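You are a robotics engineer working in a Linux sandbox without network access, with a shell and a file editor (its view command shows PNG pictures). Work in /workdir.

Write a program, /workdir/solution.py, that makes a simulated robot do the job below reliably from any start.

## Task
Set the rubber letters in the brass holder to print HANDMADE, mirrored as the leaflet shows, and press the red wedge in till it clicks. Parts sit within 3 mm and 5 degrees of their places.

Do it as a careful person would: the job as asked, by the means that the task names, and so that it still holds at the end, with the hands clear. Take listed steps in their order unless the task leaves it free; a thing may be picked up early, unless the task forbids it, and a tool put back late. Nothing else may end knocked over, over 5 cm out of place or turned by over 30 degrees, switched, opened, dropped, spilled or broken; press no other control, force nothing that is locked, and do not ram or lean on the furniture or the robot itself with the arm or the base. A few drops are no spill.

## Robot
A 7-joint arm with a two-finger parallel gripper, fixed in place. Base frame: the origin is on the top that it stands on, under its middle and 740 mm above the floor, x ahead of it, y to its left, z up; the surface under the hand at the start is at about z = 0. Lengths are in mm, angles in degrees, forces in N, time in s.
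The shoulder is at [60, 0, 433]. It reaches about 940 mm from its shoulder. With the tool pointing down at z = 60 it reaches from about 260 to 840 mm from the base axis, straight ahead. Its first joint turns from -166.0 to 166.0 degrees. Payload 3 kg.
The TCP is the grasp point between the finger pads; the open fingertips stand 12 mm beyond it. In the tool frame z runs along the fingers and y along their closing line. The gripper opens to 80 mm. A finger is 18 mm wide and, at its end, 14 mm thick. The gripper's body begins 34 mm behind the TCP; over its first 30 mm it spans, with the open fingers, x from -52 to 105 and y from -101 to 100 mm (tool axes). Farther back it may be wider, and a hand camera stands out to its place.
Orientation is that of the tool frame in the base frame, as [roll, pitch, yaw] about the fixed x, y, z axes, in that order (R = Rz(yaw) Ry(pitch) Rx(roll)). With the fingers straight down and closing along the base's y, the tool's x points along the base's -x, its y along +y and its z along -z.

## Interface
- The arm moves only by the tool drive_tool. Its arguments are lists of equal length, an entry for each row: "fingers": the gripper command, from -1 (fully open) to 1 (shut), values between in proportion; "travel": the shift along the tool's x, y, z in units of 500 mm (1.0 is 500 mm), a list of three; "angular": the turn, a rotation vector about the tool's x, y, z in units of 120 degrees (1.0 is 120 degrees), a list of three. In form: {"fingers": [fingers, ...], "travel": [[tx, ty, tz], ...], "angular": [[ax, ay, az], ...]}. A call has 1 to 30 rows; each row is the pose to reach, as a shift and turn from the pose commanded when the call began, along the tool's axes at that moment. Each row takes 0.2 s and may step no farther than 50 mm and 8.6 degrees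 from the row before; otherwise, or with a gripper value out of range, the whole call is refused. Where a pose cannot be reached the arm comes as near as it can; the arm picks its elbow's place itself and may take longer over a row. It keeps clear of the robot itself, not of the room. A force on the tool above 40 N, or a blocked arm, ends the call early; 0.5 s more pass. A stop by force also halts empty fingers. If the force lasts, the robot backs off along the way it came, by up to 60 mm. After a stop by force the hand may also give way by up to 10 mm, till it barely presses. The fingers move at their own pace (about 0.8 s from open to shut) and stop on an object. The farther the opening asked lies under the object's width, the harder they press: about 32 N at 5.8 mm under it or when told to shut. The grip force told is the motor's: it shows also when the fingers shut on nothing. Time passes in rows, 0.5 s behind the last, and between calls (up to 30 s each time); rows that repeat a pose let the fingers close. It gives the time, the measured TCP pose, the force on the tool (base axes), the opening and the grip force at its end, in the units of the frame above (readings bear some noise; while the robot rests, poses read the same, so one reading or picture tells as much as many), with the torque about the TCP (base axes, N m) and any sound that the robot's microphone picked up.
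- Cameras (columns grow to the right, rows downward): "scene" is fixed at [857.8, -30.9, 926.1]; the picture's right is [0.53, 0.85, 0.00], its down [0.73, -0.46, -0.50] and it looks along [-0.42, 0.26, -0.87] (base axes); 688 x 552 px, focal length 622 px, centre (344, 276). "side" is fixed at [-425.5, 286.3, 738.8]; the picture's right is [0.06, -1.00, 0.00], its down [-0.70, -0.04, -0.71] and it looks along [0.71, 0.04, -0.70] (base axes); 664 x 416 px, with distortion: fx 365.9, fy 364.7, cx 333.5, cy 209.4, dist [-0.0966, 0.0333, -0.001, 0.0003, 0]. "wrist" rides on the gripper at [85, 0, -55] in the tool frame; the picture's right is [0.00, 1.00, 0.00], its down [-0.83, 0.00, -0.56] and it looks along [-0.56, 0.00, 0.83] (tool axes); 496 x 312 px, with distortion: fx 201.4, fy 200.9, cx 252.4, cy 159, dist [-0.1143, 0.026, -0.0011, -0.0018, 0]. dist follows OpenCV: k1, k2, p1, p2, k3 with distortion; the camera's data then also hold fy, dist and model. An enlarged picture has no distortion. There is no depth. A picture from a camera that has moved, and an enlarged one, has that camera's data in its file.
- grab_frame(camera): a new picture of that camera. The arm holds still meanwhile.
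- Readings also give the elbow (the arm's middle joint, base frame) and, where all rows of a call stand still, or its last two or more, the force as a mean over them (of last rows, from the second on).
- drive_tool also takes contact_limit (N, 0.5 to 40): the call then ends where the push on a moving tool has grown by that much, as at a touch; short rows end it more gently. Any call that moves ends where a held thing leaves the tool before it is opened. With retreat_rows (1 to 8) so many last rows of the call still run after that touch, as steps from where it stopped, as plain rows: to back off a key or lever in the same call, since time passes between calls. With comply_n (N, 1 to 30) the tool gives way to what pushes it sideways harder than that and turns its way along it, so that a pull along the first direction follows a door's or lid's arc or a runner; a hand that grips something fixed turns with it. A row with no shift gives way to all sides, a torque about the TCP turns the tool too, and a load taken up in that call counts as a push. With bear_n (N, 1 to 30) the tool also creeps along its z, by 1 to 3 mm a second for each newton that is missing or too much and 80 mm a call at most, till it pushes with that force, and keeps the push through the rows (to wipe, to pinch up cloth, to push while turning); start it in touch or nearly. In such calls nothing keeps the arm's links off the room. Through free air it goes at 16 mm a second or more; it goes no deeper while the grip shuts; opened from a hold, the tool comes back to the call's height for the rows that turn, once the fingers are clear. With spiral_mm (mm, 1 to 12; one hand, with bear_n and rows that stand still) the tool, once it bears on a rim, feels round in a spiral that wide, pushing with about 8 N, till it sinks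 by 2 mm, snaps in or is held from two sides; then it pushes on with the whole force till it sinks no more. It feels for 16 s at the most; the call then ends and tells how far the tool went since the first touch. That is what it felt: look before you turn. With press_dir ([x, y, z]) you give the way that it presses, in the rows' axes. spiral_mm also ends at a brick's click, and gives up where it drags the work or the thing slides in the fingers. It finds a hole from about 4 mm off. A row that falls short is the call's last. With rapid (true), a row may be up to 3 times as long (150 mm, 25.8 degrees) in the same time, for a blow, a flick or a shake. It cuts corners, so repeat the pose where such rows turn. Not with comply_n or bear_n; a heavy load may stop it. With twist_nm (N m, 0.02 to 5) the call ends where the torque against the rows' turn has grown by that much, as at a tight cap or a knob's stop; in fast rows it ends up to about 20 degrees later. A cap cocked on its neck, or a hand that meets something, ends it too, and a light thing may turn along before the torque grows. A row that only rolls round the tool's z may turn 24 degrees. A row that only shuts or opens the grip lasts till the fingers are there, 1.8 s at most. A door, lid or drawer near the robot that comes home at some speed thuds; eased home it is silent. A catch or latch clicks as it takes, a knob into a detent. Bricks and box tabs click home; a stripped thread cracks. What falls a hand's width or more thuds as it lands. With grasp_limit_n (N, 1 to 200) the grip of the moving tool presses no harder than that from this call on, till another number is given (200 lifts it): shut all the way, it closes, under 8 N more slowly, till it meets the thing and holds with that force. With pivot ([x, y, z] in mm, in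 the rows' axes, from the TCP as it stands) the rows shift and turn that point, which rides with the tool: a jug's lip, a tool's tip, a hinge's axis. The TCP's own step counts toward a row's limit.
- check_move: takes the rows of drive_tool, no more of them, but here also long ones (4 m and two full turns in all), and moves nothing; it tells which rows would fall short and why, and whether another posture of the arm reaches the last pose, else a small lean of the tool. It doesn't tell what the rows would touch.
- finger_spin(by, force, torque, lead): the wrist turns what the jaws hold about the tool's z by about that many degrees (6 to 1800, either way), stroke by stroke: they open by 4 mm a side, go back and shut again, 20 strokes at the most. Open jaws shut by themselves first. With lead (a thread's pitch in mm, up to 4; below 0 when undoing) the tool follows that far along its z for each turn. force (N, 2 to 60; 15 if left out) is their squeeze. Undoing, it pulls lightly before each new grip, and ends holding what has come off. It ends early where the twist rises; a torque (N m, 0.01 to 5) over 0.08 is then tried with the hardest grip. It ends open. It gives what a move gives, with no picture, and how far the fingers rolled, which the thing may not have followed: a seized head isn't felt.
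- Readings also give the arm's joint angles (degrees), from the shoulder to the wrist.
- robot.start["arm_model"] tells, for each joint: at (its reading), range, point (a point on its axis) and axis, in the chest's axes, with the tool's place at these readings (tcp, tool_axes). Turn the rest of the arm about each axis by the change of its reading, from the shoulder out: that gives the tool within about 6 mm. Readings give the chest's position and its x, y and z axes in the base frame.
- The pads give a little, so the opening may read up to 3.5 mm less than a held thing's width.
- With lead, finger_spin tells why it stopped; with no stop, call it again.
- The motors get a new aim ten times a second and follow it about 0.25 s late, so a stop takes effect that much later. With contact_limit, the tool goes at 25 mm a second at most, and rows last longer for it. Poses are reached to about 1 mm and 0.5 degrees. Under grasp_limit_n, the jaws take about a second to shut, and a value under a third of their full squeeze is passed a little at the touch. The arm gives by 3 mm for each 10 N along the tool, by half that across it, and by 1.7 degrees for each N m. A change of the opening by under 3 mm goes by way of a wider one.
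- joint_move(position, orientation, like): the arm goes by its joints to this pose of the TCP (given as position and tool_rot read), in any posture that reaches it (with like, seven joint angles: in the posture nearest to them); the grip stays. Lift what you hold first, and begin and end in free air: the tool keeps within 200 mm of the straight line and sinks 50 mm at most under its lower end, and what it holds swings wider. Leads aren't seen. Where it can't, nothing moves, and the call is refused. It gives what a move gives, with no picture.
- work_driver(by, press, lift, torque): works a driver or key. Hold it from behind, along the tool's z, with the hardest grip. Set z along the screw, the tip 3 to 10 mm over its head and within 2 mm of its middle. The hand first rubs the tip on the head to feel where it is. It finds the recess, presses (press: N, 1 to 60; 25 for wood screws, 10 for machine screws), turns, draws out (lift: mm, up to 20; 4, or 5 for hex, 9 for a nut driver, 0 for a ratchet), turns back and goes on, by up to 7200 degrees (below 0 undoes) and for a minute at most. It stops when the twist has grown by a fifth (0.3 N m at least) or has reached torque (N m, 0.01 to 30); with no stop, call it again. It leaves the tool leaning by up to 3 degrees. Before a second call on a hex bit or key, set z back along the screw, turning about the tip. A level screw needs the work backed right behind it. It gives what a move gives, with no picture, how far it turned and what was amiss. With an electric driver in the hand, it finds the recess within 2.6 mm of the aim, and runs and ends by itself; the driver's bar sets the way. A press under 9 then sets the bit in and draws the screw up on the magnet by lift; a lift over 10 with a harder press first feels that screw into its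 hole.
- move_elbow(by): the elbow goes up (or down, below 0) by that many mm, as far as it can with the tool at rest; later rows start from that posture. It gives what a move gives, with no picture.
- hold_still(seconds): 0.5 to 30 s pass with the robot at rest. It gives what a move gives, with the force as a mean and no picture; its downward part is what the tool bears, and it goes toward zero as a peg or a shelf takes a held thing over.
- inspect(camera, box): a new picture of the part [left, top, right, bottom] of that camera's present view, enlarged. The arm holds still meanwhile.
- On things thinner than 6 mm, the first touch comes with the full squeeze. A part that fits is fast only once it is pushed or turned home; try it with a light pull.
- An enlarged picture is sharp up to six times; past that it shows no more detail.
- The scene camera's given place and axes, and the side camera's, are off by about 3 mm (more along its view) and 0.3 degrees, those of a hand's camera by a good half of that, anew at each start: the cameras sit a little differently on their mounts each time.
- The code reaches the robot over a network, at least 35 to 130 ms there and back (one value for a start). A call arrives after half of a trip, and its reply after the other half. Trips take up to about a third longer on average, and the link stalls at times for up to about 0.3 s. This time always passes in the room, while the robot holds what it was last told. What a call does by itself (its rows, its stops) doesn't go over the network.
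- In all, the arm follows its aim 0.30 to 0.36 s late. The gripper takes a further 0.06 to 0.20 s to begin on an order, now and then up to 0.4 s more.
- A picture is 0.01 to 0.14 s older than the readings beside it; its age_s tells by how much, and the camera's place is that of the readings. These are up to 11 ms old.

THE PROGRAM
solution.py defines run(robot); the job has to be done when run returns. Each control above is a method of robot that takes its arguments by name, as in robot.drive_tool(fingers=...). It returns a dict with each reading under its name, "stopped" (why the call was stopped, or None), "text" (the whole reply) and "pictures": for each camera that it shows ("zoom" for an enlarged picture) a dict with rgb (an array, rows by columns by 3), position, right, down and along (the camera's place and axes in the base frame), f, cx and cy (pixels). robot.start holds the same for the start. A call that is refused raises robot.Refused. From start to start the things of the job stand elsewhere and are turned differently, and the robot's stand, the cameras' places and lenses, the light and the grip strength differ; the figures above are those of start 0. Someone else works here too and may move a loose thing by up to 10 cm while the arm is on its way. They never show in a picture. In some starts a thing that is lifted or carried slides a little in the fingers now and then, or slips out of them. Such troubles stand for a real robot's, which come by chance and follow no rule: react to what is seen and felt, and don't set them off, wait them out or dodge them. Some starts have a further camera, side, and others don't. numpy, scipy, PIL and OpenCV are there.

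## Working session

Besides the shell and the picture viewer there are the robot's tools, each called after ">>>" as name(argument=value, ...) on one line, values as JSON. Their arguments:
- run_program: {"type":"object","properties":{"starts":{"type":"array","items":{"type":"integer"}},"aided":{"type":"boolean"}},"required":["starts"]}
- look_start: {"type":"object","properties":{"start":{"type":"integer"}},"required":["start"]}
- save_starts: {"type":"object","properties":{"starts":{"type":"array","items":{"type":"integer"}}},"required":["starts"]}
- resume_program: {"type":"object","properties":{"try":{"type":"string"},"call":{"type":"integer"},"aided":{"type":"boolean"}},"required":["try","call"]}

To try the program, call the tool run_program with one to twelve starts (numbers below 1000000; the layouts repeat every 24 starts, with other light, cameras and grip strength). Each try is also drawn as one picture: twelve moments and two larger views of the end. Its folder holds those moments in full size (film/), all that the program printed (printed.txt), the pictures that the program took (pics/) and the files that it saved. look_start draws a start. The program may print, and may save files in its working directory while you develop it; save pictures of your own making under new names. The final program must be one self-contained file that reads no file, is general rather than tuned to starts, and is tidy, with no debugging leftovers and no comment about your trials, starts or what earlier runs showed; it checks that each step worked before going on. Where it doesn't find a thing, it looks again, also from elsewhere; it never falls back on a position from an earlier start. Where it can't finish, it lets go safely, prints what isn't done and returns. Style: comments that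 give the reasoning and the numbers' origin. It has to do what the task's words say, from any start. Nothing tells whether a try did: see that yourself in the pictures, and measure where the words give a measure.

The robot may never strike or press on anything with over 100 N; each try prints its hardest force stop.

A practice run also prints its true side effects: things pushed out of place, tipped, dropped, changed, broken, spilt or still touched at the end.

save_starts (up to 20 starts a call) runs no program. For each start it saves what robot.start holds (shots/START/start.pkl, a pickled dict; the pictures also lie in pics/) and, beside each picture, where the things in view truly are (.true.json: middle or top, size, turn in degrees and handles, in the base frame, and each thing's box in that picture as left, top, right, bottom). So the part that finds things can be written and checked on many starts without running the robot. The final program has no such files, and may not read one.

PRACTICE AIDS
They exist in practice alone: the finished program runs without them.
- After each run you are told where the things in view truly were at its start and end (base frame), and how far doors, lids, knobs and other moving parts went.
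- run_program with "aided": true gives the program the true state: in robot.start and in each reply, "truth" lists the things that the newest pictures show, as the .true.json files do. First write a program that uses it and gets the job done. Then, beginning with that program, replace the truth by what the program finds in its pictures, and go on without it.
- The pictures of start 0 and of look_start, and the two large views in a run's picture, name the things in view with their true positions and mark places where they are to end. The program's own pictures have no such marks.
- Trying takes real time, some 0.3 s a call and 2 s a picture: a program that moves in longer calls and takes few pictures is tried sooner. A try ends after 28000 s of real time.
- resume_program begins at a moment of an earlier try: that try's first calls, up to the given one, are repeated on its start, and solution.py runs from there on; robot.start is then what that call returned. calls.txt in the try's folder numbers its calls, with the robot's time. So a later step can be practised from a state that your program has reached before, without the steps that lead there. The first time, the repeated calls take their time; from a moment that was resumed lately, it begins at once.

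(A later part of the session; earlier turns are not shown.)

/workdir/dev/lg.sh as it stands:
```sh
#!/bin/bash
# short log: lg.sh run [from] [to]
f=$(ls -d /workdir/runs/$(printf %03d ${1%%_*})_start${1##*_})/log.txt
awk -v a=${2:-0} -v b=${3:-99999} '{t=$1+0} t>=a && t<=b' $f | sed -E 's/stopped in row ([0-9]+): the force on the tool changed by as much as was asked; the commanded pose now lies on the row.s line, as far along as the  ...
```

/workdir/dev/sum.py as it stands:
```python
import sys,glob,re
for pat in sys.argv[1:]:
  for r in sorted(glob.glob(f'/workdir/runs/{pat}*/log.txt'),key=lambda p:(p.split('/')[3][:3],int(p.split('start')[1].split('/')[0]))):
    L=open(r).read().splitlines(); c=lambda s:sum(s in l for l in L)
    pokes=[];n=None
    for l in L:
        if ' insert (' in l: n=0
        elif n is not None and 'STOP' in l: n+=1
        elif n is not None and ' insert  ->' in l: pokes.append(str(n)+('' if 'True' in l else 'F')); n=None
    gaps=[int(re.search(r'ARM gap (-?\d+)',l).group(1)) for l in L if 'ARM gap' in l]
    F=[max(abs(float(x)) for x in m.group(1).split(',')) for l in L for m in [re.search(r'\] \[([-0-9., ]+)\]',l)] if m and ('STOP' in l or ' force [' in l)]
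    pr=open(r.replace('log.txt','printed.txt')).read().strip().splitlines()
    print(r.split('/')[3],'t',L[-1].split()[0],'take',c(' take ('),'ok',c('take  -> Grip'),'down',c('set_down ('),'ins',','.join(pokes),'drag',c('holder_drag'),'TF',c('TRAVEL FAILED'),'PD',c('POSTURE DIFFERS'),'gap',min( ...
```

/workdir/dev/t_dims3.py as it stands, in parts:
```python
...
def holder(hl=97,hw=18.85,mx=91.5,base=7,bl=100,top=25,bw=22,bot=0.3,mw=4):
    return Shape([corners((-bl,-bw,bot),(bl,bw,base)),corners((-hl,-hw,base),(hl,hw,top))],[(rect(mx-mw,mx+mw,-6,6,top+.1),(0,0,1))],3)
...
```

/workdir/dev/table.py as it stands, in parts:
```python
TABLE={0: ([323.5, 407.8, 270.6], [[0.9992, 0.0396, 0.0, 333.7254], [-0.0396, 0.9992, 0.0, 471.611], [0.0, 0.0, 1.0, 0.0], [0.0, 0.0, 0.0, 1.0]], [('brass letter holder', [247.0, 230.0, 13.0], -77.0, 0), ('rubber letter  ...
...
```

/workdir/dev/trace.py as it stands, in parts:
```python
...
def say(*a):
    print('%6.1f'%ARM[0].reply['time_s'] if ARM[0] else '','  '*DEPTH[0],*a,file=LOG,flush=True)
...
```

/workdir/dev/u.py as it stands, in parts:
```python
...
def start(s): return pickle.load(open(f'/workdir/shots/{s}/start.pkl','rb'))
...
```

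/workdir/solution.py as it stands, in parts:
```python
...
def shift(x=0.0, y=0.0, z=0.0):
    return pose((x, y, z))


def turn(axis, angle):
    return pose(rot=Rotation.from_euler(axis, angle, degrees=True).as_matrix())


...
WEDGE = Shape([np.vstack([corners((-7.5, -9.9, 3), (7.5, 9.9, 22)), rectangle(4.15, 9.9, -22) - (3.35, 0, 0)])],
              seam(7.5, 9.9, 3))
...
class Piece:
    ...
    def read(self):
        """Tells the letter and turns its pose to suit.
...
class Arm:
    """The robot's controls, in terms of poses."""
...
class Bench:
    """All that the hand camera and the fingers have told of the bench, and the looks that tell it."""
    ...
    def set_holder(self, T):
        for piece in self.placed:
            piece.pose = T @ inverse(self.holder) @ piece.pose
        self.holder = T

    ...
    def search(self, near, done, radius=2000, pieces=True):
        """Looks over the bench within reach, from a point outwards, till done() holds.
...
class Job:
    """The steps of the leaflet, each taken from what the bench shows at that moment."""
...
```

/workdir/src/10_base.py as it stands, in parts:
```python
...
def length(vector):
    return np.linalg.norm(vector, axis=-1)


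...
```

```bash
cd /workdir/dev; W=190 SKIP="ARM|fit |study|see_hold \(|advance|take \(|bring|seated|insert|confirm|track_h|find_h" ./lg.sh 21_33 | grep -n -E "STOP|grip ->|drop|take_stock|place ->.*False" | awk '{print}' | cut -c1-150 | head -64
```

```text
11: 47.8 take_stock ()
40: 116.6 grip -> Grip(w20 [ 0 0 15. 0. 180. 0.] J[ 22. 20. 1. 165. 0 -5. -38.]) 
49: 159.4 STOP touch r7 [497.7, 86.6, 49.8] [-1.5, 0.8, 0.4] 19.4 []
50: 163.2 STOP touch r12 [497.4, 86.8, 42.2] [-0.6, -0.4, 1.4] 19.4 []
51: 169.8 grip -> Grip(w20 [ 2. 0 13. 180. 0. 0.] J[ 14. 44. 0 106. 0 30. -46.]) 
60: 213.7 STOP touch r7 [485.8, 108.0, 47.6] [-0.6, 1.0, 0.0] 19.3 []
61: 217.2 STOP touch r11 [486.0, 108.1, 40.2] [-0.4, 0.4, -0.1] 19.3 []
62: 223.9 grip -> Grip(w20 [ 0 -7. -9. -69.3 69.3 69.3] J[ 31. 56. 0 84. 0 39. -86.]) 
67: 249.2 place -> Place([694. 83.4 10. -79. 51.3 -51.3] False) 
71: 261.8 STOP touch r12 [686.9, 80.1, 18.1] [-0.1, -0.4, 0.1] 19.3 []
73: 268.1 grip -> Grip(w20 [ 0 -9. 12. -90.7 -90.7 -52.4] J[ 10. 66. -1. 63. -7. 81. -191.]) 
78: 298.1 place -> Place([581.7 -28.3 18. 0. 0. 96. ] False) 
82: 315.6 STOP touch r12 [591.0, -27.4, 31.4] [-0.5, -0.9, 2.0] 19.5 []
84: 322.0 grip -> Grip(w20 [ 2. 0. 13. 180. 0. 0.] J[ -3. 33. 0. 130. 0. 17. 81.]) 
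93: 369.8 STOP touch r7 [477.1, 126.2, 47.1] [-1.3, 0.9, 0.0] 19.4 []
94: 373.4 STOP touch r11 [477.0, 125.9, 39.9] [-0.2, 1.2, -0.1] 19.4 []
95: 379.5 grip -> Grip(w20 [ 2. 0. 13. 180. 0. 0.] J[ 35. 32. 0. 132. 0. 16. 55.]) 
104: 420.8 STOP touch r6 [466.7, 143.9, 48.1] [0.1, 0.9, -0.3] 19.4 []
105: 424.5 STOP touch r11 [466.6, 144.4, 40.7] [0.4, -0.5, 0.1] 19.4 []
106: 430.5 grip -> Grip(w20 [ 4. 0 15. 177.3 0 31.3] J[ 60. 17. -8. 163. -11. 20. -7.]) 
110: 451.2 STOP stopped in row 5: the held thing left the tool; the commanded pose is now the measured one [235.1, 207.9, 67.1] [-0.5, -0.3, -0.8] 0.0
113: 454.5 take_stock ()
118: 460.5 grip -> Grip(w20 [ 4. 0 15. 0 160. 0.] J[ 59. 17. -7. 163. -12. 20. -185.]) 
127: 505.2 STOP touch r11 [457.5, 161.0, 41.0] [-0.1, 0.6, 0.6] 19.2 []
128: 511.9 grip -> Grip(w36 [ 6. -9. 0 -89.8 -7.9 7.9] J[ 11. 71. 1. 57. 3. 42. -21.]) 
134: 542.8 place -> Place([ 722. 83.3 10. -39.5 102.8 -102.8] False) 
138: 556.4 STOP touch r11 [717.0, 77.6, 19.4] [0.0, 0.2, 1.0] 35.4 []
140: 562.9 grip -> Grip(w20 [ 0. -9. 12. -90.7 -90.7 -52.4] J[ -3. 63. 5. 70. 20. 69. -142.]) 
145: 591.2 place -> Place([581.7 -28.3 18. 0. 0. 96. ] False) 
149: 608.3 STOP touch r12 [591.1, -27.3, 30.9] [-0.4, -0.7, 0.3] 19.2 []
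152: 623.4 grip -> Grip(w20 [ 2. 0. 13. 0. 180. 0.] J[ -3. 33. 0. 129. 0. 17. -99.]) 
161: 670.7 STOP touch r12 [450.4, 176.1, 40.6] [-1.1, 1.2, 0.8] 19.5 []
162: 677.4 grip -> Grip(w20 [ 2. 0 13. 0. 180. 0.] J[ 69. 24. -2. 151. -1. 5. -33.]) 
171: 725.3 STOP touch r12 [441.4, 193.7, 40.6] [-0.3, 1.5, 0.1] 19.4 []
172: 731.4 grip -> Grip(w20 [ 2. 0. 13. 180. 0. 0.] J[ 36. 22. 0. 158. 0. 0 -22.]) 
181: 776.2 STOP touch r7 [431.2, 214.1, 48.6] [-1.0, 0.4, -0.2] 19.2 []
182: 780.1 STOP touch r12 [431.0, 214.6, 40.2] [0.1, -0.6, 0.8] 19.2 []
185: 805.4 grip -> Grip(w15 [ 0 6. 19. 110.4 110.4 -29.6] J[ 3. 70. 9. 63. 17. 22. -44.]) 
190: 838.6 place -> Place([722. 83.3 22. -1.2 1.1 96. ] False) 
194: 851.6 STOP touch r10 [714.1, 83.3, 41.4] [0.3, -0.3, 1.1] 13.9 []
196: 858.0 grip -> Grip(w20 [ 4. 0 15. 0. 180. 0.] J[ 8. 48. 0 97. 0 35. -87.]) 
205: 905.2 STOP touch r11 [420.9, 231.8, 47.1] [-0.7, 2.1, -1.7] 19.6 ['heard: snap']
```

```bash
cd /workdir; cat > dev/faults.py <<'EOF'

# ---- development fault injection into the program's own beliefs (not part of the final program)
import os,re
START=int(re.search(r'start(\d+)',os.getcwd()).group(1)) if re.search(r'start(\d+)',os.getcwd()) else -1
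FAULTS={25:'wedge',28:'wedge',32:(3,(70,-40,25),True),34:(2,(0,60,10),False),40:(4,(20,0,0),False),44:(1,(5,8,3),False),46:(5,(-25,0,0),False)}
FAULT=[FAULTS.get(START)]; print('cwd',os.getcwd(),'fault',FAULT)
_insert=Job.insert; SKIP=[False]
def insert(self,piece,*a):
    SKIP[0]=FAULT[0]=='wedge' and piece.shape is WEDGE
    if SKIP[0]: FAULT[0]=None; say('FAULT wedge not pressed')
    try: return _insert(self,piece,*a)
    finally: SKIP[0]=False
Job.insert=insert
_move=Arm.move
Arm.move=lambda self,goal,row=25.0,**k: True if SKIP[0] and row in (1,0.7) else _move(self,goal,row,**k)
_find=Bench.find_holder
def find_holder(self,*a):
    f=FAULT[0]
    if isinstance(f,tuple) and len(self.placed)==f[0] and self.arm.load is not None:
        FAULT[0]=None; self.set_holder(self.holder@shift(*f[1][:2])@turn('z',f[1][2])); say('FAULT holder belief',f)
        if not f[2]: return
    return _find(self,*a)
Bench.find_holder=find_holder
EOF
cat dev/build.sh; dev/build.sh dev/trace.py dev/faults.py; python -c "import ast;ast.parse(open('solution.py').read())"; ls runs/021_start41; head -5 runs/021_start41/printed.txt
```

```text
#!/bin/bash
# usage: build.sh [extra files]; concatenates src and the extras into solution.py
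cd /workdir; cat src/*.py "$@" > solution.py; python3 -m py_compile solution.py
calls.txt
film
film.png
log.txt
pics
printed.txt
shots.pkl
solution.py
HANDMADE is set, and the wedge has clicked in.
pictures 142 real 1486 cpu 173 drops []
```

```bash
cd /workdir/dev; python - <<'EOF'
from lib import *
P={s:list(start(s)['position']) for s in range(24)}
print(P)
import os; print(sorted(int(x) for x in os.listdir('/workdir/shots')))
for s in sorted(int(x) for x in os.listdir('/workdir/shots')):
    if s>23: print(s,start(s)['position'],P[s%24])
EOF
head -3 ../runs/021_start41/calls.txt | cut -c1-300
```

```text
{0: [323.5, 407.8, 270.6], 1: [440.4, -140.1, 268.3], 2: [479.3, -75.3, 259.6], 3: [470.6, 118.1, 257.3], 4: [455.7, -267.7, 265.3], 5: [219.9, 394.6, 348.6], 6: [124.7, 438.2, 261.7], 7: [322.8, 391.8, 264.2], 8: [280.4, 399.0, 352.2], 9: [471.4, 114.6, 320.1], 10: [463.1, 144.7, 271.9], 11: [479.6, -72.7, 289.1], 12: [189.7, 371.0, 269.2], 13: [485.0, 3.3, 255.8], 14: [482.5, 49.9, 343.3], 15: [482.0, 116.8, 314.1], 16: [130.8, -481.9, 351.3], 17: [477.2, 292.6, 286.1], 18: [178.0, 512.3, 305.6], 19: [448.2, 280.8, 247.4], 20: [177.9, -423.6, 251.9], 21: [471.4, 114.9, 301.9], 22: [486.9, 276.2, 332.9], 23: [295.1, 324.2, 337.1]}
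[0, 1, 2, 3, 4, 5, 6, 7, 8, 9, 10, 11, 12, 13, 14, 15, 16, 17, 18, 19, 20, 21, 22, 23]
1 18.0 s joint_move
2 20.6 s joint_move
3 20.7 s grab_frame
```

```bash
cd /workdir/dev; python - <<'EOF'
from table import TABLE
H={s:[round(float(x)) for x in TABLE[s][2][0][1][:2]] for s in range(24)}
s=open('faults.py').read()
i=s.index('import os,re'); j=s.index('_insert=Job.insert')
s=s[:i]+'HOLDERS=%r\n'%H+'''FAULTS={1:'wedge',4:'wedge',8:(3,(70,-40,25),True),10:(2,(0,60,10),False),16:(4,(20,0,0),False),20:(1,(5,8,3),False),22:(5,(-25,0,0),False)}
FAULT=[None]; _survey=Job.survey
def survey(self):
    _survey(self); layout=min(HOLDERS,key=lambda s:length(self.bench.holder[:2,3]-HOLDERS[s])); FAULT[0]=FAULTS.get(layout); print('fault',FAULT)
Job.survey=survey
'''+s[j:]
open('faults.py','w').write(s); print(H)
EOF
cd ..; dev/build.sh dev/trace.py dev/faults.py
```

```text
{0: [247, 230], 1: [351, -321], 2: [305, 199], 3: [317, 115], 4: [472, -109], 5: [293, 447], 6: [407, 225], 7: [403, 516], 8: [327, 199], 9: [460, 157], 10: [272, 337], 11: [292, 210], 12: [343, 347], 13: [522, 342], 14: [321, 255], 15: [355, 162], 16: [171, -324], 17: [243, 313], 18: [248, 379], 19: [511, 301], 20: [154, -311], 21: [259, 302], 22: [297, 426], 23: [355, 52]}
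```

>>> run_program(starts=[53,69,25,28,32,34,40,44,46,50,54,60], aided=true)

```text
start 53: the program ran to its end; ended at 859 s after 481 calls; force stops 0; side effects: none; picture: runs/022_start53/film.png
truly, at the start (base frame, mm): brass letter holder middle [293.0, 447.0, 13.0], turned -2.0 degrees; rubber letter e middle [396.0, 691.0, 18.0], turned -48.0 degrees; rubber letter d middle [387.0, 392.0, 18.0], turned 89.0 degrees; rubber letter a middle [312.0, 335.0, 18.0], turned 107.0 degrees; rubber letter m middle [300.0, 592.0, 18.0], turned -16.0 degrees; rubber letter d middle [334.0, 541.0, 18.0], turned -170.0 degrees; rubber letter n middle [369.0, 71.0, 24.0], turned 65.0 degrees; rubber letter a middle [269.0, 381.0, 18.0], turned 129.0 degrees; rubber letter h middle [291.0, 628.0, 10.0], turned 73.0 degrees; red wedge middle [159.0, 229.0, 22.0], turned -44.0 degrees; word stamp leaflet middle [580.0, 488.0, 133.0], turned -90.0 degrees; second letter board middle [305.0, 183.0, 9.0], turned -90.0 degrees; rubber letter r middle [340.0, 123.0, 24.0], turned -90.0 degrees; rubber letter o middle [270.0, 123.0, 24.0], turned -90.0 degrees
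truly, at the end (base frame, mm): brass letter holder middle [293.0, 447.0, 13.0], turned -2.0 degrees; rubber letter e middle [215.0, 451.0, 27.0], turned -2.0 degrees; rubber letter d middle [295.0, 447.0, 27.0], turned -2.0 degrees; rubber letter a middle [335.0, 446.0, 27.0], turned -2.0 degrees; rubber letter m middle [275.0, 448.0, 27.0], turned -2.0 degrees; rubber letter d middle [235.0, 450.0, 27.0], turned -2.0 degrees; rubber letter n middle [315.0, 447.0, 27.0], turned -2.0 degrees; rubber letter a middle [255.0, 449.0, 27.0], turned -2.0 degrees; rubber letter h middle [355.0, 444.0, 27.0], turned -2.0 degrees; red wedge middle [373.0, 444.0, 31.0], turned -2.0 degrees; word stamp leaflet middle [580.0, 488.0, 133.0], turned -90.0 degrees; second letter board middle [305.0, 183.0, 9.0], turned -90.0 degrees; rubber letter o middle [270.0, 123.0, 24.0], turned -90.0 degrees; rubber letter r middle [340.0, 123.0, 24.0], turned -90.0 degrees; rubber letter t middle [328.0, 750.0, 24.0], turned -94.0 degrees; rubber letter s middle [258.0, 755.0, 24.0], turned -94.0 degrees
fault [None]
HANDMADE is set, and the wedge has clicked in.
pictures 140 real 1488 cpu 214 drops []

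start 69: the program ran to its end; ended at 959 s after 569 calls; force stops 0; side effects: none; picture: runs/022_start69/film.png
truly, at the start (base frame, mm): brass letter holder middle [259.0, 302.0, 13.0], turned 75.0 degrees; rubber letter e middle [363.0, 296.0, 18.0], turned 98.0 degrees; rubber letter d middle [525.0, 225.0, 24.0], turned 75.0 degrees; rubber letter a middle [527.0, 279.0, 24.0], turned -132.0 degrees; rubber letter m middle [846.0, 154.0, 18.0], turned -64.0 degrees; rubber letter d middle [228.0, 71.0, 18.0], turned 45.0 degrees; rubber letter n middle [423.0, 93.0, 18.0], turned 143.0 degrees; rubber letter a middle [445.0, 339.0, 18.0], turned -114.0 degrees; rubber letter h middle [136.0, 396.0, 18.0], turned 55.0 degrees; red wedge middle [705.0, 85.0, 22.0], turned 133.0 degrees; word stamp leaflet middle [380.0, 525.0, 133.0], turned 0.0 degrees; rubber letter t middle [92.0, 301.0, 24.0], turned 0.0 degrees; rubber letter s middle [93.0, 231.0, 24.0], turned 0.0 degrees; first letter board middle [93.0, 266.0, 6.0], turned 0.0 degrees; album leaflet middle [380.0, 534.0, 743.0], turned 0.0 degrees
truly, at the end (base frame, mm): brass letter holder middle [259.0, 302.0, 13.0], turned 75.0 degrees; rubber letter e middle [238.0, 226.0, 27.0], turned 75.0 degrees; rubber letter d middle [259.0, 304.0, 27.0], turned 75.0 degrees; rubber letter a middle [269.0, 342.0, 27.0], turned 75.0 degrees; rubber letter m middle [254.0, 284.0, 27.0], turned 75.0 degrees; rubber letter d middle [244.0, 245.0, 27.0], turned 75.0 degrees; rubber letter n middle [264.0, 323.0, 27.0], turned 75.0 degrees; rubber letter a middle [248.0, 265.0, 27.0], turned 75.0 degrees; rubber letter h middle [274.0, 362.0, 27.0], turned 75.0 degrees; red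 wedge middle [279.0, 380.0, 31.0], turned 75.0 degrees; word stamp leaflet middle [380.0, 525.0, 133.0], turned 0.0 degrees; rubber letter t middle [92.0, 301.0, 24.0], turned 0.0 degrees; rubber letter s middle [93.0, 231.0, 24.0], turned 0.0 degrees; first letter board middle [93.0, 266.0, 6.0], turned 0.0 degrees
fault [None]
HANDMADE is set, and the wedge has clicked in.
pictures 144 real 1602 cpu 221 drops []

start 25: the program ran to its end; ended at 774 s after 467 calls; force stops 0; side effects: none; picture: runs/022_start25/film.png
truly, at the start (base frame, mm): brass letter holder middle [351.0, -321.0, 13.0], turned 91.0 degrees; rubber letter e middle [288.0, -139.0, 24.0], turned -101.0 degrees; rubber letter d middle [272.0, -437.0, 18.0], turned 3.0 degrees; rubber letter a middle [352.0, -516.0, 24.0], turned 104.0 degrees; rubber letter m middle [278.0, -201.0, 18.0], turned 65.0 degrees; rubber letter d middle [284.0, -277.0, 18.0], turned -15.0 degrees; rubber letter n middle [162.0, -459.0, 18.0], turned 138.0 degrees; rubber letter a middle [417.0, -64.0, 18.0], turned 162.0 degrees; rubber letter h middle [295.0, 35.0, 24.0], turned 53.0 degrees; red wedge middle [228.0, -381.0, 22.0], turned -124.0 degrees; rubber letter t middle [330.0, -52.0, 24.0], turned -87.0 degrees; first letter board middle [295.0, -54.0, 6.0], turned -87.0 degrees; rubber letter s middle [260.0, -56.0, 24.0], turned -87.0 degrees; word stamp leaflet middle [575.0, -350.0, 133.0], turned -86.0 degrees
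truly, at the end (base frame, mm): brass letter holder middle [351.0, -321.0, 13.0], turned 91.0 degrees; rubber letter e middle [353.0, -399.0, 27.0], turned 92.0 degrees; rubber letter d middle [353.0, -379.0, 27.0], turned 92.0 degrees; rubber letter a middle [352.0, -359.0, 27.0], turned 92.0 degrees; rubber letter m middle [351.0, -339.0, 27.0], turned 92.0 degrees; rubber letter d middle [351.0, -319.0, 27.0], turned 92.0 degrees; rubber letter n middle [351.0, -299.0, 27.0], turned 92.0 degrees; rubber letter a middle [350.0, -279.0, 27.0], turned 92.0 degrees; rubber letter h middle [349.0, -259.0, 27.0], turned 92.0 degrees; red wedge middle [349.0, -240.0, 31.0], turned 92.0 degrees; word stamp leaflet middle [575.0, -350.0, 133.0], turned -86.0 degrees; rubber letter t middle [330.0, -52.0, 24.0], turned -87.0 degrees; rubber letter s middle [260.0, -56.0, 24.0], turned -87.0 degrees; first letter board middle [295.0, -54.0, 6.0], turned -87.0 degrees; second letter board middle [285.0, -621.0, 9.0], turned -89.0 degrees; rubber letter r middle [320.0, -681.0, 24.0], turned -89.0 degrees
fault ['wedge']
HANDMADE is set, and the wedge has clicked in.
pictures 123 real 1377 cpu 174 drops []

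start 28: the program ran to its end; ended at 814 s after 485 calls; force stops 0; side effects: none; picture: runs/022_start28/film.png
truly, at the start (base frame, mm): brass letter holder middle [472.0, -109.0, 13.0], turned 40.0 degrees; rubber letter e middle [284.0, -103.0, 18.0], turned 93.0 degrees; rubber letter d middle [645.0, -454.0, 18.0], turned -47.0 degrees; rubber letter a middle [434.0, -231.0, 18.0], turned -148.0 degrees; rubber letter m middle [557.0, -142.0, 18.0], turned -98.0 degrees; rubber letter d middle [339.0, 245.0, 18.0], turned 156.0 degrees; rubber letter n middle [351.0, -116.0, 18.0], turned -58.0 degrees; rubber letter a middle [472.0, 0.0, 18.0], turned -156.0 degrees; rubber letter h middle [393.0, 84.0, 18.0], turned 100.0 degrees; red wedge middle [873.0, -182.0, 22.0], turned -149.0 degrees; second letter board middle [652.0, -291.0, 9.0], turned -45.0 degrees; rubber letter o middle [670.0, -359.0, 24.0], turned -45.0 degrees; rubber letter r middle [719.0, -309.0, 24.0], turned -45.0 degrees; word stamp leaflet middle [634.0, 106.0, 133.0], turned -46.0 degrees
truly, at the end (base frame, mm): brass letter holder middle [472.0, -109.0, 13.0], turned 40.0 degrees; rubber letter e middle [412.0, -159.0, 27.0], turned 40.0 degrees; rubber letter d middle [427.0, -146.0, 27.0], turned 40.0 degrees; rubber letter a middle [442.0, -133.0, 27.0], turned 40.0 degrees; rubber letter m middle [458.0, -121.0, 27.0], turned 40.0 degrees; rubber letter d middle [473.0, -108.0, 27.0], turned 40.0 degrees; rubber letter n middle [488.0, -95.0, 27.0], turned 40.0 degrees; rubber letter a middle [504.0, -82.0, 27.0], turned 40.0 degrees; rubber letter h middle [519.0, -69.0, 27.0], turned 40.0 degrees; red wedge middle [533.0, -57.0, 31.0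], turned 39.0 degrees; word stamp leaflet middle [634.0, 106.0, 133.0], turned -46.0 degrees; second letter board middle [652.0, -291.0, 9.0], turned -45.0 degrees; rubber letter r middle [719.0, -309.0, 24.0], turned -45.0 degrees; rubber letter o middle [670.0, -359.0, 24.0], turned -45.0 degrees; rubber letter t middle [271.0, 139.0, 24.0], turned -45.0 degrees; rubber letter s middle [221.0, 90.0, 24.0], turned -45.0 degrees
fault ['wedge']
HANDMADE is set, and the wedge has clicked in.
pictures 131 real 1449 cpu 203 drops []

start 32: the program ran to its end; ended at 1279 s after 685 calls; force stops 0; side effects: none; picture: runs/022_start32/film.png
truly, at the start (base frame, mm): brass letter holder middle [327.0, 199.0, 13.0], turned -92.0 degrees; rubber letter e middle [258.0, 351.0, 18.0], turned 140.0 degrees; rubber letter d middle [442.0, 260.0, 18.0], turned -169.0 degrees; rubber letter a middle [475.0, 428.0, 18.0], turned -73.0 degrees; rubber letter m middle [613.0, 508.0, 18.0], turned -108.0 degrees; rubber letter d middle [-77.0, 337.0, 10.0], turned -14.0 degrees; rubber letter n middle [633.0, 133.0, 18.0], turned 82.0 degrees; rubber letter a middle [-134.0, 426.0, 18.0], turned -34.0 degrees; rubber letter h middle [122.0, 307.0, 24.0], turned 146.0 degrees; red wedge middle [426.0, 393.0, 22.0], turned -104.0 degrees; word stamp leaflet middle [318.0, 564.0, 133.0], turned 3.0 degrees; rubber letter t middle [43.0, 340.0, 24.0], turned 0.0 degrees; rubber letter s middle [43.0, 270.0, 24.0], turned 0.0 degrees; first letter board middle [43.0, 305.0, 6.0], turned 0.0 degrees; album leaflet middle [330.0, 584.0, 743.0], turned 0.0 degrees
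truly, at the end (base frame, mm): brass letter holder middle [326.0, 198.0, 13.0], turned -92.0 degrees; rubber letter e middle [329.0, 276.0, 27.0], turned -92.0 degrees; rubber letter d middle [328.0, 256.0, 27.0], turned -92.0 degrees; rubber letter a middle [328.0, 236.0, 27.0], turned -92.0 degrees; rubber letter m middle [327.0, 216.0, 27.0], turned -92.0 degrees; rubber letter d middle [327.0, 196.0, 27.0], turned -92.0 degrees; rubber letter n middle [326.0, 176.0, 27.0], turned -92.0 degrees; rubber letter a middle [325.0, 156.0, 27.0], turned -92.0 degrees; rubber letter h middle [325.0, 136.0, 27.0], turned -92.0 degrees; red wedge middle [324.0, 118.0, 31.0], turned -92.0 degrees; rubber letter s middle [43.0, 270.0, 24.0], turned 0.0 degrees; rubber letter t middle [43.0, 340.0, 24.0], turned 0.0 degrees; first letter board middle [43.0, 305.0, 6.0], turned 0.0 degrees; word stamp leaflet middle [318.0, 564.0, 133.0], turned 3.0 degrees
fault [(3, (70, -40, 25), True)]
HANDMADE is set, and the wedge has clicked in.
pictures 199 real 2257 cpu 431 drops []

start 34: the program ran to its end; ended at 974 s after 570 calls; force stops 0; side effects: none; picture: runs/022_start34/film.png
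truly, at the start (base frame, mm): brass letter holder middle [272.0, 337.0, 13.0], turned -9.0 degrees; rubber letter e middle [140.0, 265.0, 18.0], turned -171.0 degrees; rubber letter d middle [780.0, 270.0, 18.0], turned -60.0 degrees; rubber letter a middle [301.0, 215.0, 18.0], turned 95.0 degrees; rubber letter m middle [508.0, 224.0, 24.0], turned -83.0 degrees; rubber letter d middle [244.0, 201.0, 18.0], turned 126.0 degrees; rubber letter n middle [736.0, 176.0, 18.0], turned -125.0 degrees; rubber letter a middle [188.0, 178.0, 18.0], turned 153.0 degrees; rubber letter h middle [119.0, 328.0, 18.0], turned 105.0 degrees; red wedge middle [419.0, 260.0, 28.0], turned 167.0 degrees; rubber letter o middle [612.0, 215.0, 24.0], turned 9.0 degrees; second letter board middle [548.0, 240.0, 9.0], turned 9.0 degrees; rubber letter r middle [601.0, 284.0, 24.0], turned 9.0 degrees
truly, at the end (base frame, mm): brass letter holder middle [272.0, 337.0, 13.0], turned -9.0 degrees; rubber letter e middle [195.0, 348.0, 27.0], turned -9.0 degrees; rubber letter d middle [274.0, 336.0, 27.0], turned -9.0 degrees; rubber letter a middle [235.0, 342.0, 27.0], turned -9.0 degrees; rubber letter m middle [254.0, 340.0, 27.0], turned -9.0 degrees; rubber letter d middle [215.0, 345.0, 27.0], turned -9.0 degrees; rubber letter n middle [294.0, 333.0, 27.0], turned -9.0 degrees; rubber letter a middle [314.0, 330.0, 27.0], turned -9.0 degrees; rubber letter h middle [333.0, 327.0, 27.0], turned -9.0 degrees; red wedge middle [352.0, 324.0, 31.0], turned -9.0 degrees; word stamp leaflet middle [264.0, 533.0, 133.0], turned 2.0 degrees; second letter board middle [547.0, 240.0, 9.0], turned 9.0 degrees; rubber letter r middle [601.0, 284.0, 24.0], turned 9.0 degrees; rubber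 letter o middle [612.0, 215.0, 24.0], turned 9.0 degrees; rubber letter t middle [-7.0, 290.0, 24.0], turned 0.0 degrees; rubber letter s middle [-7.0, 220.0, 24.0], turned 0.0 degrees
fault [(2, (0, 60, 10), False)]
HANDMADE is set, and the wedge has clicked in.
pictures 166 real 1726 cpu 264 drops []

start 40: the program ran to its end; ended at 1045 s after 638 calls; force stops 0; side effects: none; picture: runs/022_start40/film.png
truly, at the start (base frame, mm): brass letter holder middle [171.0, -324.0, 13.0], turned 50.0 degrees; rubber letter e middle [317.0, -238.0, 18.0], turned -6.0 degrees; rubber letter d middle [205.0, -684.0, 24.0], turned 14.0 degrees; rubber letter a middle [77.0, -455.0, 18.0], turned -103.0 degrees; rubber letter m middle [322.0, -472.0, 18.0], turned -63.0 degrees; rubber letter d middle [329.0, -278.0, 18.0], turned 47.0 degrees; rubber letter n middle [227.0, -450.0, 18.0], turned -168.0 degrees; rubber letter a middle [384.0, 48.0, 18.0], turned 137.0 degrees; rubber letter h middle [322.0, 1.0, 24.0], turned -139.0 degrees; red wedge middle [360.0, -426.0, 22.0], turned -74.0 degrees; second letter board middle [274.0, -666.0, 9.0], turned -87.0 degrees; rubber letter o middle [243.0, -728.0, 24.0], turned -87.0 degrees; rubber letter r middle [313.0, -724.0, 24.0], turned -87.0 degrees; word stamp leaflet middle [520.0, -400.0, 133.0], turned -91.0 degrees
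truly, at the end (base frame, mm): brass letter holder middle [171.0, -324.0, 13.0], turned 50.0 degrees; rubber letter e middle [121.0, -384.0, 27.0], turned 50.0 degrees; rubber letter d middle [172.0, -323.0, 27.0], turned 50.0 degrees; rubber letter a middle [147.0, -353.0, 27.0], turned 50.0 degrees; rubber letter m middle [159.0, -337.0, 27.0], turned 50.0 degrees; rubber letter d middle [134.0, -368.0, 27.0], turned 50.0 degrees; rubber letter n middle [184.0, -307.0, 27.0], turned 50.0 degrees; rubber letter a middle [198.0, -292.0, 27.0], turned 50.0 degrees; rubber letter h middle [210.0, -276.0, 27.0], turned 50.0 degrees; red wedge middle [222.0, -262.0, 31.0], turned 50.0 degrees; rubber letter s middle [220.0, -93.0, 24.0], turned -90.0 degrees; word stamp leaflet middle [520.0, -400.0, 133.0], turned -91.0 degrees; rubber letter t middle [290.0, -93.0, 24.0], turned -90.0 degrees; first letter board middle [255.0, -93.0, 6.0], turned -90.0 degrees; second letter board middle [274.0, -666.0, 9.0], turned -87.0 degrees; rubber letter o middle [243.0, -728.0, 24.0], turned -87.0 degrees
fault [(4, (20, 0, 0), False)]
HANDMADE is set, and the wedge has clicked in.
pictures 174 real 1788 cpu 254 drops [array([ 224.9, -259. ,  171.4])]

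start 44: the program ran to its end; ended at 976 s after 591 calls; force stops 0; side effects: none; picture: runs/022_start44/film.png
truly, at the start (base frame, mm): brass letter holder middle [154.0, -311.0, 13.0], turned -9.0 degrees; rubber letter e middle [370.0, 143.0, 18.0], turned 45.0 degrees; rubber letter d middle [205.0, -449.0, 18.0], turned -96.0 degrees; rubber letter a middle [167.0, -660.0, 18.0], turned -32.0 degrees; rubber letter m middle [175.0, -770.0, 18.0], turned 71.0 degrees; rubber letter d middle [331.0, 37.0, 24.0], turned -103.0 degrees; rubber letter n middle [343.0, -319.0, 18.0], turned -22.0 degrees; rubber letter a middle [361.0, -415.0, 18.0], turned 45.0 degrees; rubber letter h middle [236.0, 96.0, 18.0], turned 145.0 degrees; red wedge middle [511.0, -673.0, 22.0], turned 67.0 degrees; second letter board middle [305.0, -617.0, 9.0], turned -90.0 degrees; rubber letter o middle [270.0, -677.0, 24.0], turned -90.0 degrees; rubber letter r middle [340.0, -677.0, 24.0], turned -90.0 degrees
truly, at the end (base frame, mm): brass letter holder middle [154.0, -311.0, 13.0], turned -9.0 degrees; rubber letter e middle [77.0, -299.0, 27.0], turned -9.0 degrees; rubber letter d middle [96.0, -302.0, 27.0], turned -9.0 degrees; rubber letter a middle [195.0, -318.0, 27.0], turned -9.0 degrees; rubber letter m middle [136.0, -309.0, 27.0], turned -9.0 degrees; rubber letter d middle [156.0, -312.0, 27.0], turned -9.0 degrees; rubber letter n middle [175.0, -315.0, 27.0], turned -9.0 degrees; rubber letter a middle [116.0, -305.0, 27.0], turned -9.0 degrees; rubber letter h middle [215.0, -321.0, 27.0], turned -9.0 degrees; red wedge middle [233.0, -324.0, 31.0], turned -9.0 degrees; rubber letter s middle [277.0, -40.0, 24.0], turned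 -114.0 degrees; rubber letter t middle [341.0, -68.0, 24.0], turned -114.0 degrees; second letter board middle [305.0, -617.0, 9.0], turned -90.0 degrees; first letter board middle [309.0, -54.0, 6.0], turned -114.0 degrees; rubber letter o middle [270.0, -677.0, 24.0], turned -90.0 degrees
fault [(1, (5, 8, 3), False)]
HANDMADE is set, and the wedge has clicked in.
pictures 155 real 1638 cpu 230 drops []

start 46: the program ran to its end; ended at 1169 s after 640 calls; force stops 0; side effects: none; picture: runs/022_start46/film.png
truly, at the start (base frame, mm): brass letter holder middle [297.0, 426.0, 13.0], turned -62.0 degrees; rubber letter e middle [225.0, 372.0, 18.0], turned 115.0 degrees; rubber letter d middle [408.0, 606.0, 24.0], turned 129.0 degrees; rubber letter a middle [544.0, 686.0, 24.0], turned -120.0 degrees; rubber letter m middle [126.0, 470.0, 18.0], turned 36.0 degrees; rubber letter d middle [92.0, 387.0, 18.0], turned 120.0 degrees; rubber letter n middle [328.0, 710.0, 18.0], turned -151.0 degrees; rubber letter a middle [317.0, 290.0, 18.0], turned 6.0 degrees; rubber letter h middle [256.0, 314.0, 18.0], turned 31.0 degrees; red wedge middle [438.0, 497.0, 22.0], turned 118.0 degrees
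truly, at the end (base frame, mm): brass letter holder middle [297.0, 426.0, 13.0], turned -62.0 degrees; rubber letter e middle [260.0, 495.0, 27.0], turned -62.0 degrees; rubber letter d middle [298.0, 424.0, 27.0], turned -62.0 degrees; rubber letter a middle [316.0, 389.0, 27.0], turned -62.0 degrees; rubber letter m middle [289.0, 442.0, 27.0], turned -62.0 degrees; rubber letter d middle [270.0, 478.0, 27.0], turned -62.0 degrees; rubber letter n middle [307.0, 407.0, 27.0], turned -62.0 degrees; rubber letter a middle [279.0, 460.0, 27.0], turned -62.0 degrees; rubber letter h middle [325.0, 371.0, 27.0], turned -62.0 degrees; red wedge middle [334.0, 354.0, 31.0], turned -62.0 degrees; word stamp leaflet middle [46.0, 639.0, 133.0], turned 46.0 degrees; second letter board middle [426.0, 636.0, 9.0], turned 45.0 degrees; rubber letter s middle [52.0, 221.0, 24.0], turned 45.0 degrees; rubber letter t middle [2.0, 271.0, 24.0], turned 45.0 degrees; first letter board middle [27.0, 246.0, 6.0], turned 45.0 degrees; rubber letter o middle [493.0, 654.0, 24.0], turned 45.0 degrees
fault [(5, (-25, 0, 0), False)]
HANDMADE is set, and the wedge has clicked in.
pictures 171 real 1927 cpu 295 drops [array([334. , 545.7, 127.9])]

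start 50: the program ran to its end; ended at 1125 s after 655 calls; force stops 0; side effects: none; picture: runs/022_start50/film.png
truly, at the start (base frame, mm): brass letter holder middle [305.0, 199.0, 13.0], turned -99.0 degrees; rubber letter e middle [210.0, 74.0, 18.0], turned -65.0 degrees; rubber letter d middle [561.0, 40.0, 18.0], turned -151.0 degrees; rubber letter a middle [549.0, -243.0, 10.0], turned -53.0 degrees; rubber letter m middle [663.0, -193.0, 18.0], turned 99.0 degrees; rubber letter d middle [199.0, 416.0, 18.0], turned -8.0 degrees; rubber letter n middle [234.0, -116.0, 18.0], turned 115.0 degrees; rubber letter a middle [337.0, 45.0, 18.0], turned 94.0 degrees; rubber letter h middle [34.0, 438.0, 18.0], turned 119.0 degrees; red wedge middle [496.0, 27.0, 28.0], turned 166.0 degrees; rubber letter t middle [151.0, 338.0, 24.0], turned -53.0 degrees; rubber letter s middle [95.0, 296.0, 24.0], turned -53.0 degrees; first letter board middle [123.0, 317.0, 6.0], turned -53.0 degrees; word stamp leaflet middle [507.0, 307.0, 133.0], turned -48.0 degrees
truly, at the end (base frame, mm): brass letter holder middle [305.0, 199.0, 13.0], turned -99.0 degrees; rubber letter e middle [317.0, 276.0, 27.0], turned -99.0 degrees; rubber letter d middle [305.0, 197.0, 27.0], turned -99.0 degrees; rubber letter a middle [299.0, 157.0, 27.0], turned -99.0 degrees; rubber letter m middle [307.0, 217.0, 27.0], turned -99.0 degrees; rubber letter d middle [313.0, 256.0, 27.0], turned -99.0 degrees; rubber letter n middle [302.0, 177.0, 27.0], turned -99.0 degrees; rubber letter a middle [311.0, 236.0, 27.0], turned -99.0 degrees; rubber letter h middle [296.0, 137.0, 27.0], turned -99.0 degrees; red wedge middle [293.0, 119.0, 31.0], turned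 -99.0 degrees; word stamp leaflet middle [507.0, 307.0, 133.0], turned -48.0 degrees; rubber letter t middle [151.0, 338.0, 24.0], turned -53.0 degrees; rubber letter s middle [95.0, 296.0, 24.0], turned -53.0 degrees; first letter board middle [123.0, 317.0, 6.0], turned -53.0 degrees
fault [None]
HANDMADE is set, and the wedge has clicked in.
pictures 165 real 1854 cpu 265 drops [array([313.6, 249.6, 160.2]), array([ 381.1, -209.9,   94.6])]

start 54: the program ran to its end; ended at 1013 s after 580 calls; force stops 0; side effects: none; picture: runs/022_start54/film.png
truly, at the start (base frame, mm): brass letter holder middle [407.0, 225.0, 13.0], turned 101.0 degrees; rubber letter e middle [236.0, 393.0, 18.0], turned 47.0 degrees; rubber letter d middle [576.0, 178.0, 18.0], turned -9.0 degrees; rubber letter a middle [334.0, 411.0, 18.0], turned -141.0 degrees; rubber letter m middle [517.0, 179.0, 18.0], turned 72.0 degrees; rubber letter d middle [20.0, 415.0, 10.0], turned -4.0 degrees; rubber letter n middle [669.0, 405.0, 10.0], turned 96.0 degrees; rubber letter a middle [402.0, 390.0, 18.0], turned 77.0 degrees; rubber letter h middle [95.0, 384.0, 24.0], turned -17.0 degrees; red wedge middle [516.0, 103.0, 22.0], turned 55.0 degrees; word stamp leaflet middle [352.0, 585.0, 133.0], turned 1.0 degrees; rubber letter t middle [44.0, 345.0, 24.0], turned 5.0 degrees; rubber letter s middle [50.0, 275.0, 24.0], turned 5.0 degrees; first letter board middle [47.0, 310.0, 6.0], turned 5.0 degrees
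truly, at the end (base frame, mm): brass letter holder middle [407.0, 224.0, 13.0], turned 101.0 degrees; rubber letter e middle [421.0, 148.0, 27.0], turned 101.0 degrees; rubber letter d middle [418.0, 168.0, 27.0], turned 101.0 degrees; rubber letter a middle [399.0, 266.0, 27.0], turned 100.0 degrees; rubber letter m middle [410.0, 207.0, 27.0], turned 101.0 degrees; rubber letter d middle [407.0, 226.0, 27.0], turned 101.0 degrees; rubber letter n middle [404.0, 246.0, 27.0], turned 100.0 degrees; rubber letter a middle [414.0, 187.0, 27.0], turned 101.0 degrees; rubber letter h middle [396.0, 285.0, 27.0], turned 100.0 degrees; red wedge middle [393.0, 304.0, 31.0], turned 100.0 degrees; second letter board middle [617.0, 305.0, 9.0], turned 0.0 degrees; rubber letter o middle [677.0, 270.0, 24.0], turned 0.0 degrees; rubber letter r middle [677.0, 340.0, 24.0], turned 0.0 degrees; word stamp leaflet middle [352.0, 585.0, 133.0], turned 1.0 degrees
fault [None]
HANDMADE is set, and the wedge has clicked in.
pictures 165 real 1715 cpu 251 drops [array([246.6, 340.8, 111.6])]

start 60: the program ran to its end; ended at 878 s after 511 calls; force stops 0; side effects: none; picture: runs/022_start60/film.png
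truly, at the start (base frame, mm): brass letter holder middle [343.0, 347.0, 13.0], turned -180.0 degrees; rubber letter e middle [-29.0, 442.0, 18.0], turned 135.0 degrees; rubber letter d middle [451.0, 275.0, 18.0], turned 176.0 degrees; rubber letter a middle [582.0, 524.0, 18.0], turned 153.0 degrees; rubber letter m middle [698.0, 507.0, 18.0], turned -159.0 degrees; rubber letter d middle [147.0, 416.0, 18.0], turned -114.0 degrees; rubber letter n middle [512.0, 187.0, 18.0], turned 157.0 degrees; rubber letter a middle [247.0, 434.0, 18.0], turned -115.0 degrees; rubber letter h middle [258.0, 226.0, 18.0], turned -171.0 degrees; red wedge middle [689.0, 406.0, 6.0], turned 108.0 degrees; rubber letter o middle [677.0, 270.0, 24.0], turned 0.0 degrees; second letter board middle [617.0, 305.0, 9.0], turned 0.0 degrees; rubber letter r middle [677.0, 340.0, 24.0], turned 0.0 degrees
truly, at the end (base frame, mm): brass letter holder middle [343.0, 347.0, 13.0], turned -180.0 degrees; rubber letter e middle [421.0, 347.0, 27.0], turned -180.0 degrees; rubber letter d middle [401.0, 348.0, 27.0], turned -180.0 degrees; rubber letter a middle [302.0, 347.0, 27.0], turned -180.0 degrees; rubber letter m middle [361.0, 347.0, 27.0], turned -180.0 degrees; rubber letter d middle [341.0, 348.0, 27.0], turned -180.0 degrees; rubber letter n middle [322.0, 347.0, 27.0], turned -180.0 degrees; rubber letter a middle [381.0, 347.0, 27.0], turned -180.0 degrees; rubber letter h middle [282.0, 347.0, 27.0], turned -180.0 degrees; red wedge middle [263.0, 347.0, 31.0], turned -180.0 degrees; word stamp leaflet middle [324.0, 564.0, 133.0], turned 0.0 degrees; second letter board middle [617.0, 305.0, 9.0], turned 0.0 degrees; rubber letter t middle [51.0, 328.0, 24.0],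 turned -6.0 degrees; rubber letter s middle [45.0, 259.0, 24.0], turned -6.0 degrees; first letter board middle [48.0, 294.0, 6.0], turned -6.0 degrees; rubber letter r middle [677.0, 340.0, 24.0], turned 0.0 degrees
fault [None]
HANDMADE is set, and the wedge has clicked in.
pictures 142 real 1583 cpu 243 drops [array([410. , 348.3, 127.3]), array([499.5, 110.6, 158.6])]
```

```bash
cd /workdir; ls; cat dev/build.sh; wc -l src/*.py; python dev/sum.py 022 | head -120
```

```text
__pycache__
data
dev
pics
runs
shots
solution.py
src
start0
tab.py
#!/bin/bash
# usage: build.sh [extra files]; concatenates src and the extras into solution.py
cd /workdir; cat src/*.py "$@" > solution.py; python3 -m py_compile solution.py
   179 src/10_base.py
    86 src/20_leaflet.py
   194 src/30_fit.py
   294 src/40_parts.py
   399 src/50_arm.py
   339 src/60_bench.py
   291 src/70_plan.py
   370 src/80_job.py
  2152 total
022_start25 t 766.0 take 9 ok 9 down 0 ins 3,2,2,2,2,2,7,1,0 drag 0 TF 0 PD 1 gap 82 F 2.8 stock 1 | fault ['wedge'] pictures 123 real 1377 0
022_start28 t 805.7 take 10 ok 9 down 0 ins 2,2,3,2,2,2,2,1,2 drag 0 TF 0 PD 1 gap 21 F 3.4 stock 2 | fault ['wedge'] pictures 131 real 1449 0
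022_start32 t 1270.9 take 11 ok 11 down 2 ins 2,7,2,2,1,1,1,1,2 drag 0 TF 12 PD 4 gap 11 F 2.8 stock 1 | fault [(3, (70, -40, 25), pictures 199 real 2257 0
022_start34 t 965.1 take 13 ok 12 down 2 ins 2,2,7,2,3,2,2,2,2,1 drag 0 TF 0 PD 2 gap -3 F 3.0 stock 1 | fault [(2, (0, 60, 10), F pictures 166 real 1726 0
022_start40 t 1036.9 take 14 ok 13 down 2 ins 2,2,2,3,1,10F,1,2,2,2,1 drag 0 TF 2 PD 2 gap 3 F 3.6 stock 2 | fault [(4, (20, 0, 0), Fa pictures 174 real 1788 1
022_start44 t 967.6 take 12 ok 10 down 1 ins 1,8F,1,1,2,2,1,1,2,1 drag 0 TF 0 PD 4 gap 29 F 5.1 stock 1 | fault [(1, (5, 8, 3), Fal pictures 155 real 1638 0
022_start46 t 1159.8 take 16 ok 16 down 6 ins 2,2,2,2,2,10F,2,2,4,1 drag 0 TF 1 PD 2 gap 149 F 2.9 stock 3 | fault [(5, (-25, 0, 0), F pictures 171 real 1927 1
022_start50 t 1112.3 take 17 ok 14 down 3 ins 1,4,2,3,1,1,1,2,2 drag 0 TF 1 PD 3 gap -1 F 3.2 stock 4 | fault [None] pictures 165 real 1854 2
022_start53 t 849.6 take 12 ok 11 down 2 ins 2,2,2,4,2,1,1,4,1 drag 0 TF 0 PD 1 gap 99 F 1.7 stock 2 | fault [None] pictures 140 real 1488 0
022_start54 t 1004.4 take 15 ok 14 down 4 ins 3,2,2,3,2,1,1,2,1 drag 0 TF 1 PD 0 gap 99 F 3.6 stock 4 | fault [None] pictures 165 real 1715 1
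022_start60 t 869.8 take 12 ok 12 down 1 ins 2,2,2,2,2,2,1,2,2 drag 0 TF 2 PD 0 gap 99 F 3.6 stock 3 | fault [None] pictures 142 real 1583 2
022_start69 t 949.5 take 12 ok 11 down 1 ins 2,7,2,2,2,3,1,1,2,3 drag 0 TF 0 PD 0 gap 99 F 3.4 stock 1 | fault [None] pictures 144 real 1602 0
```

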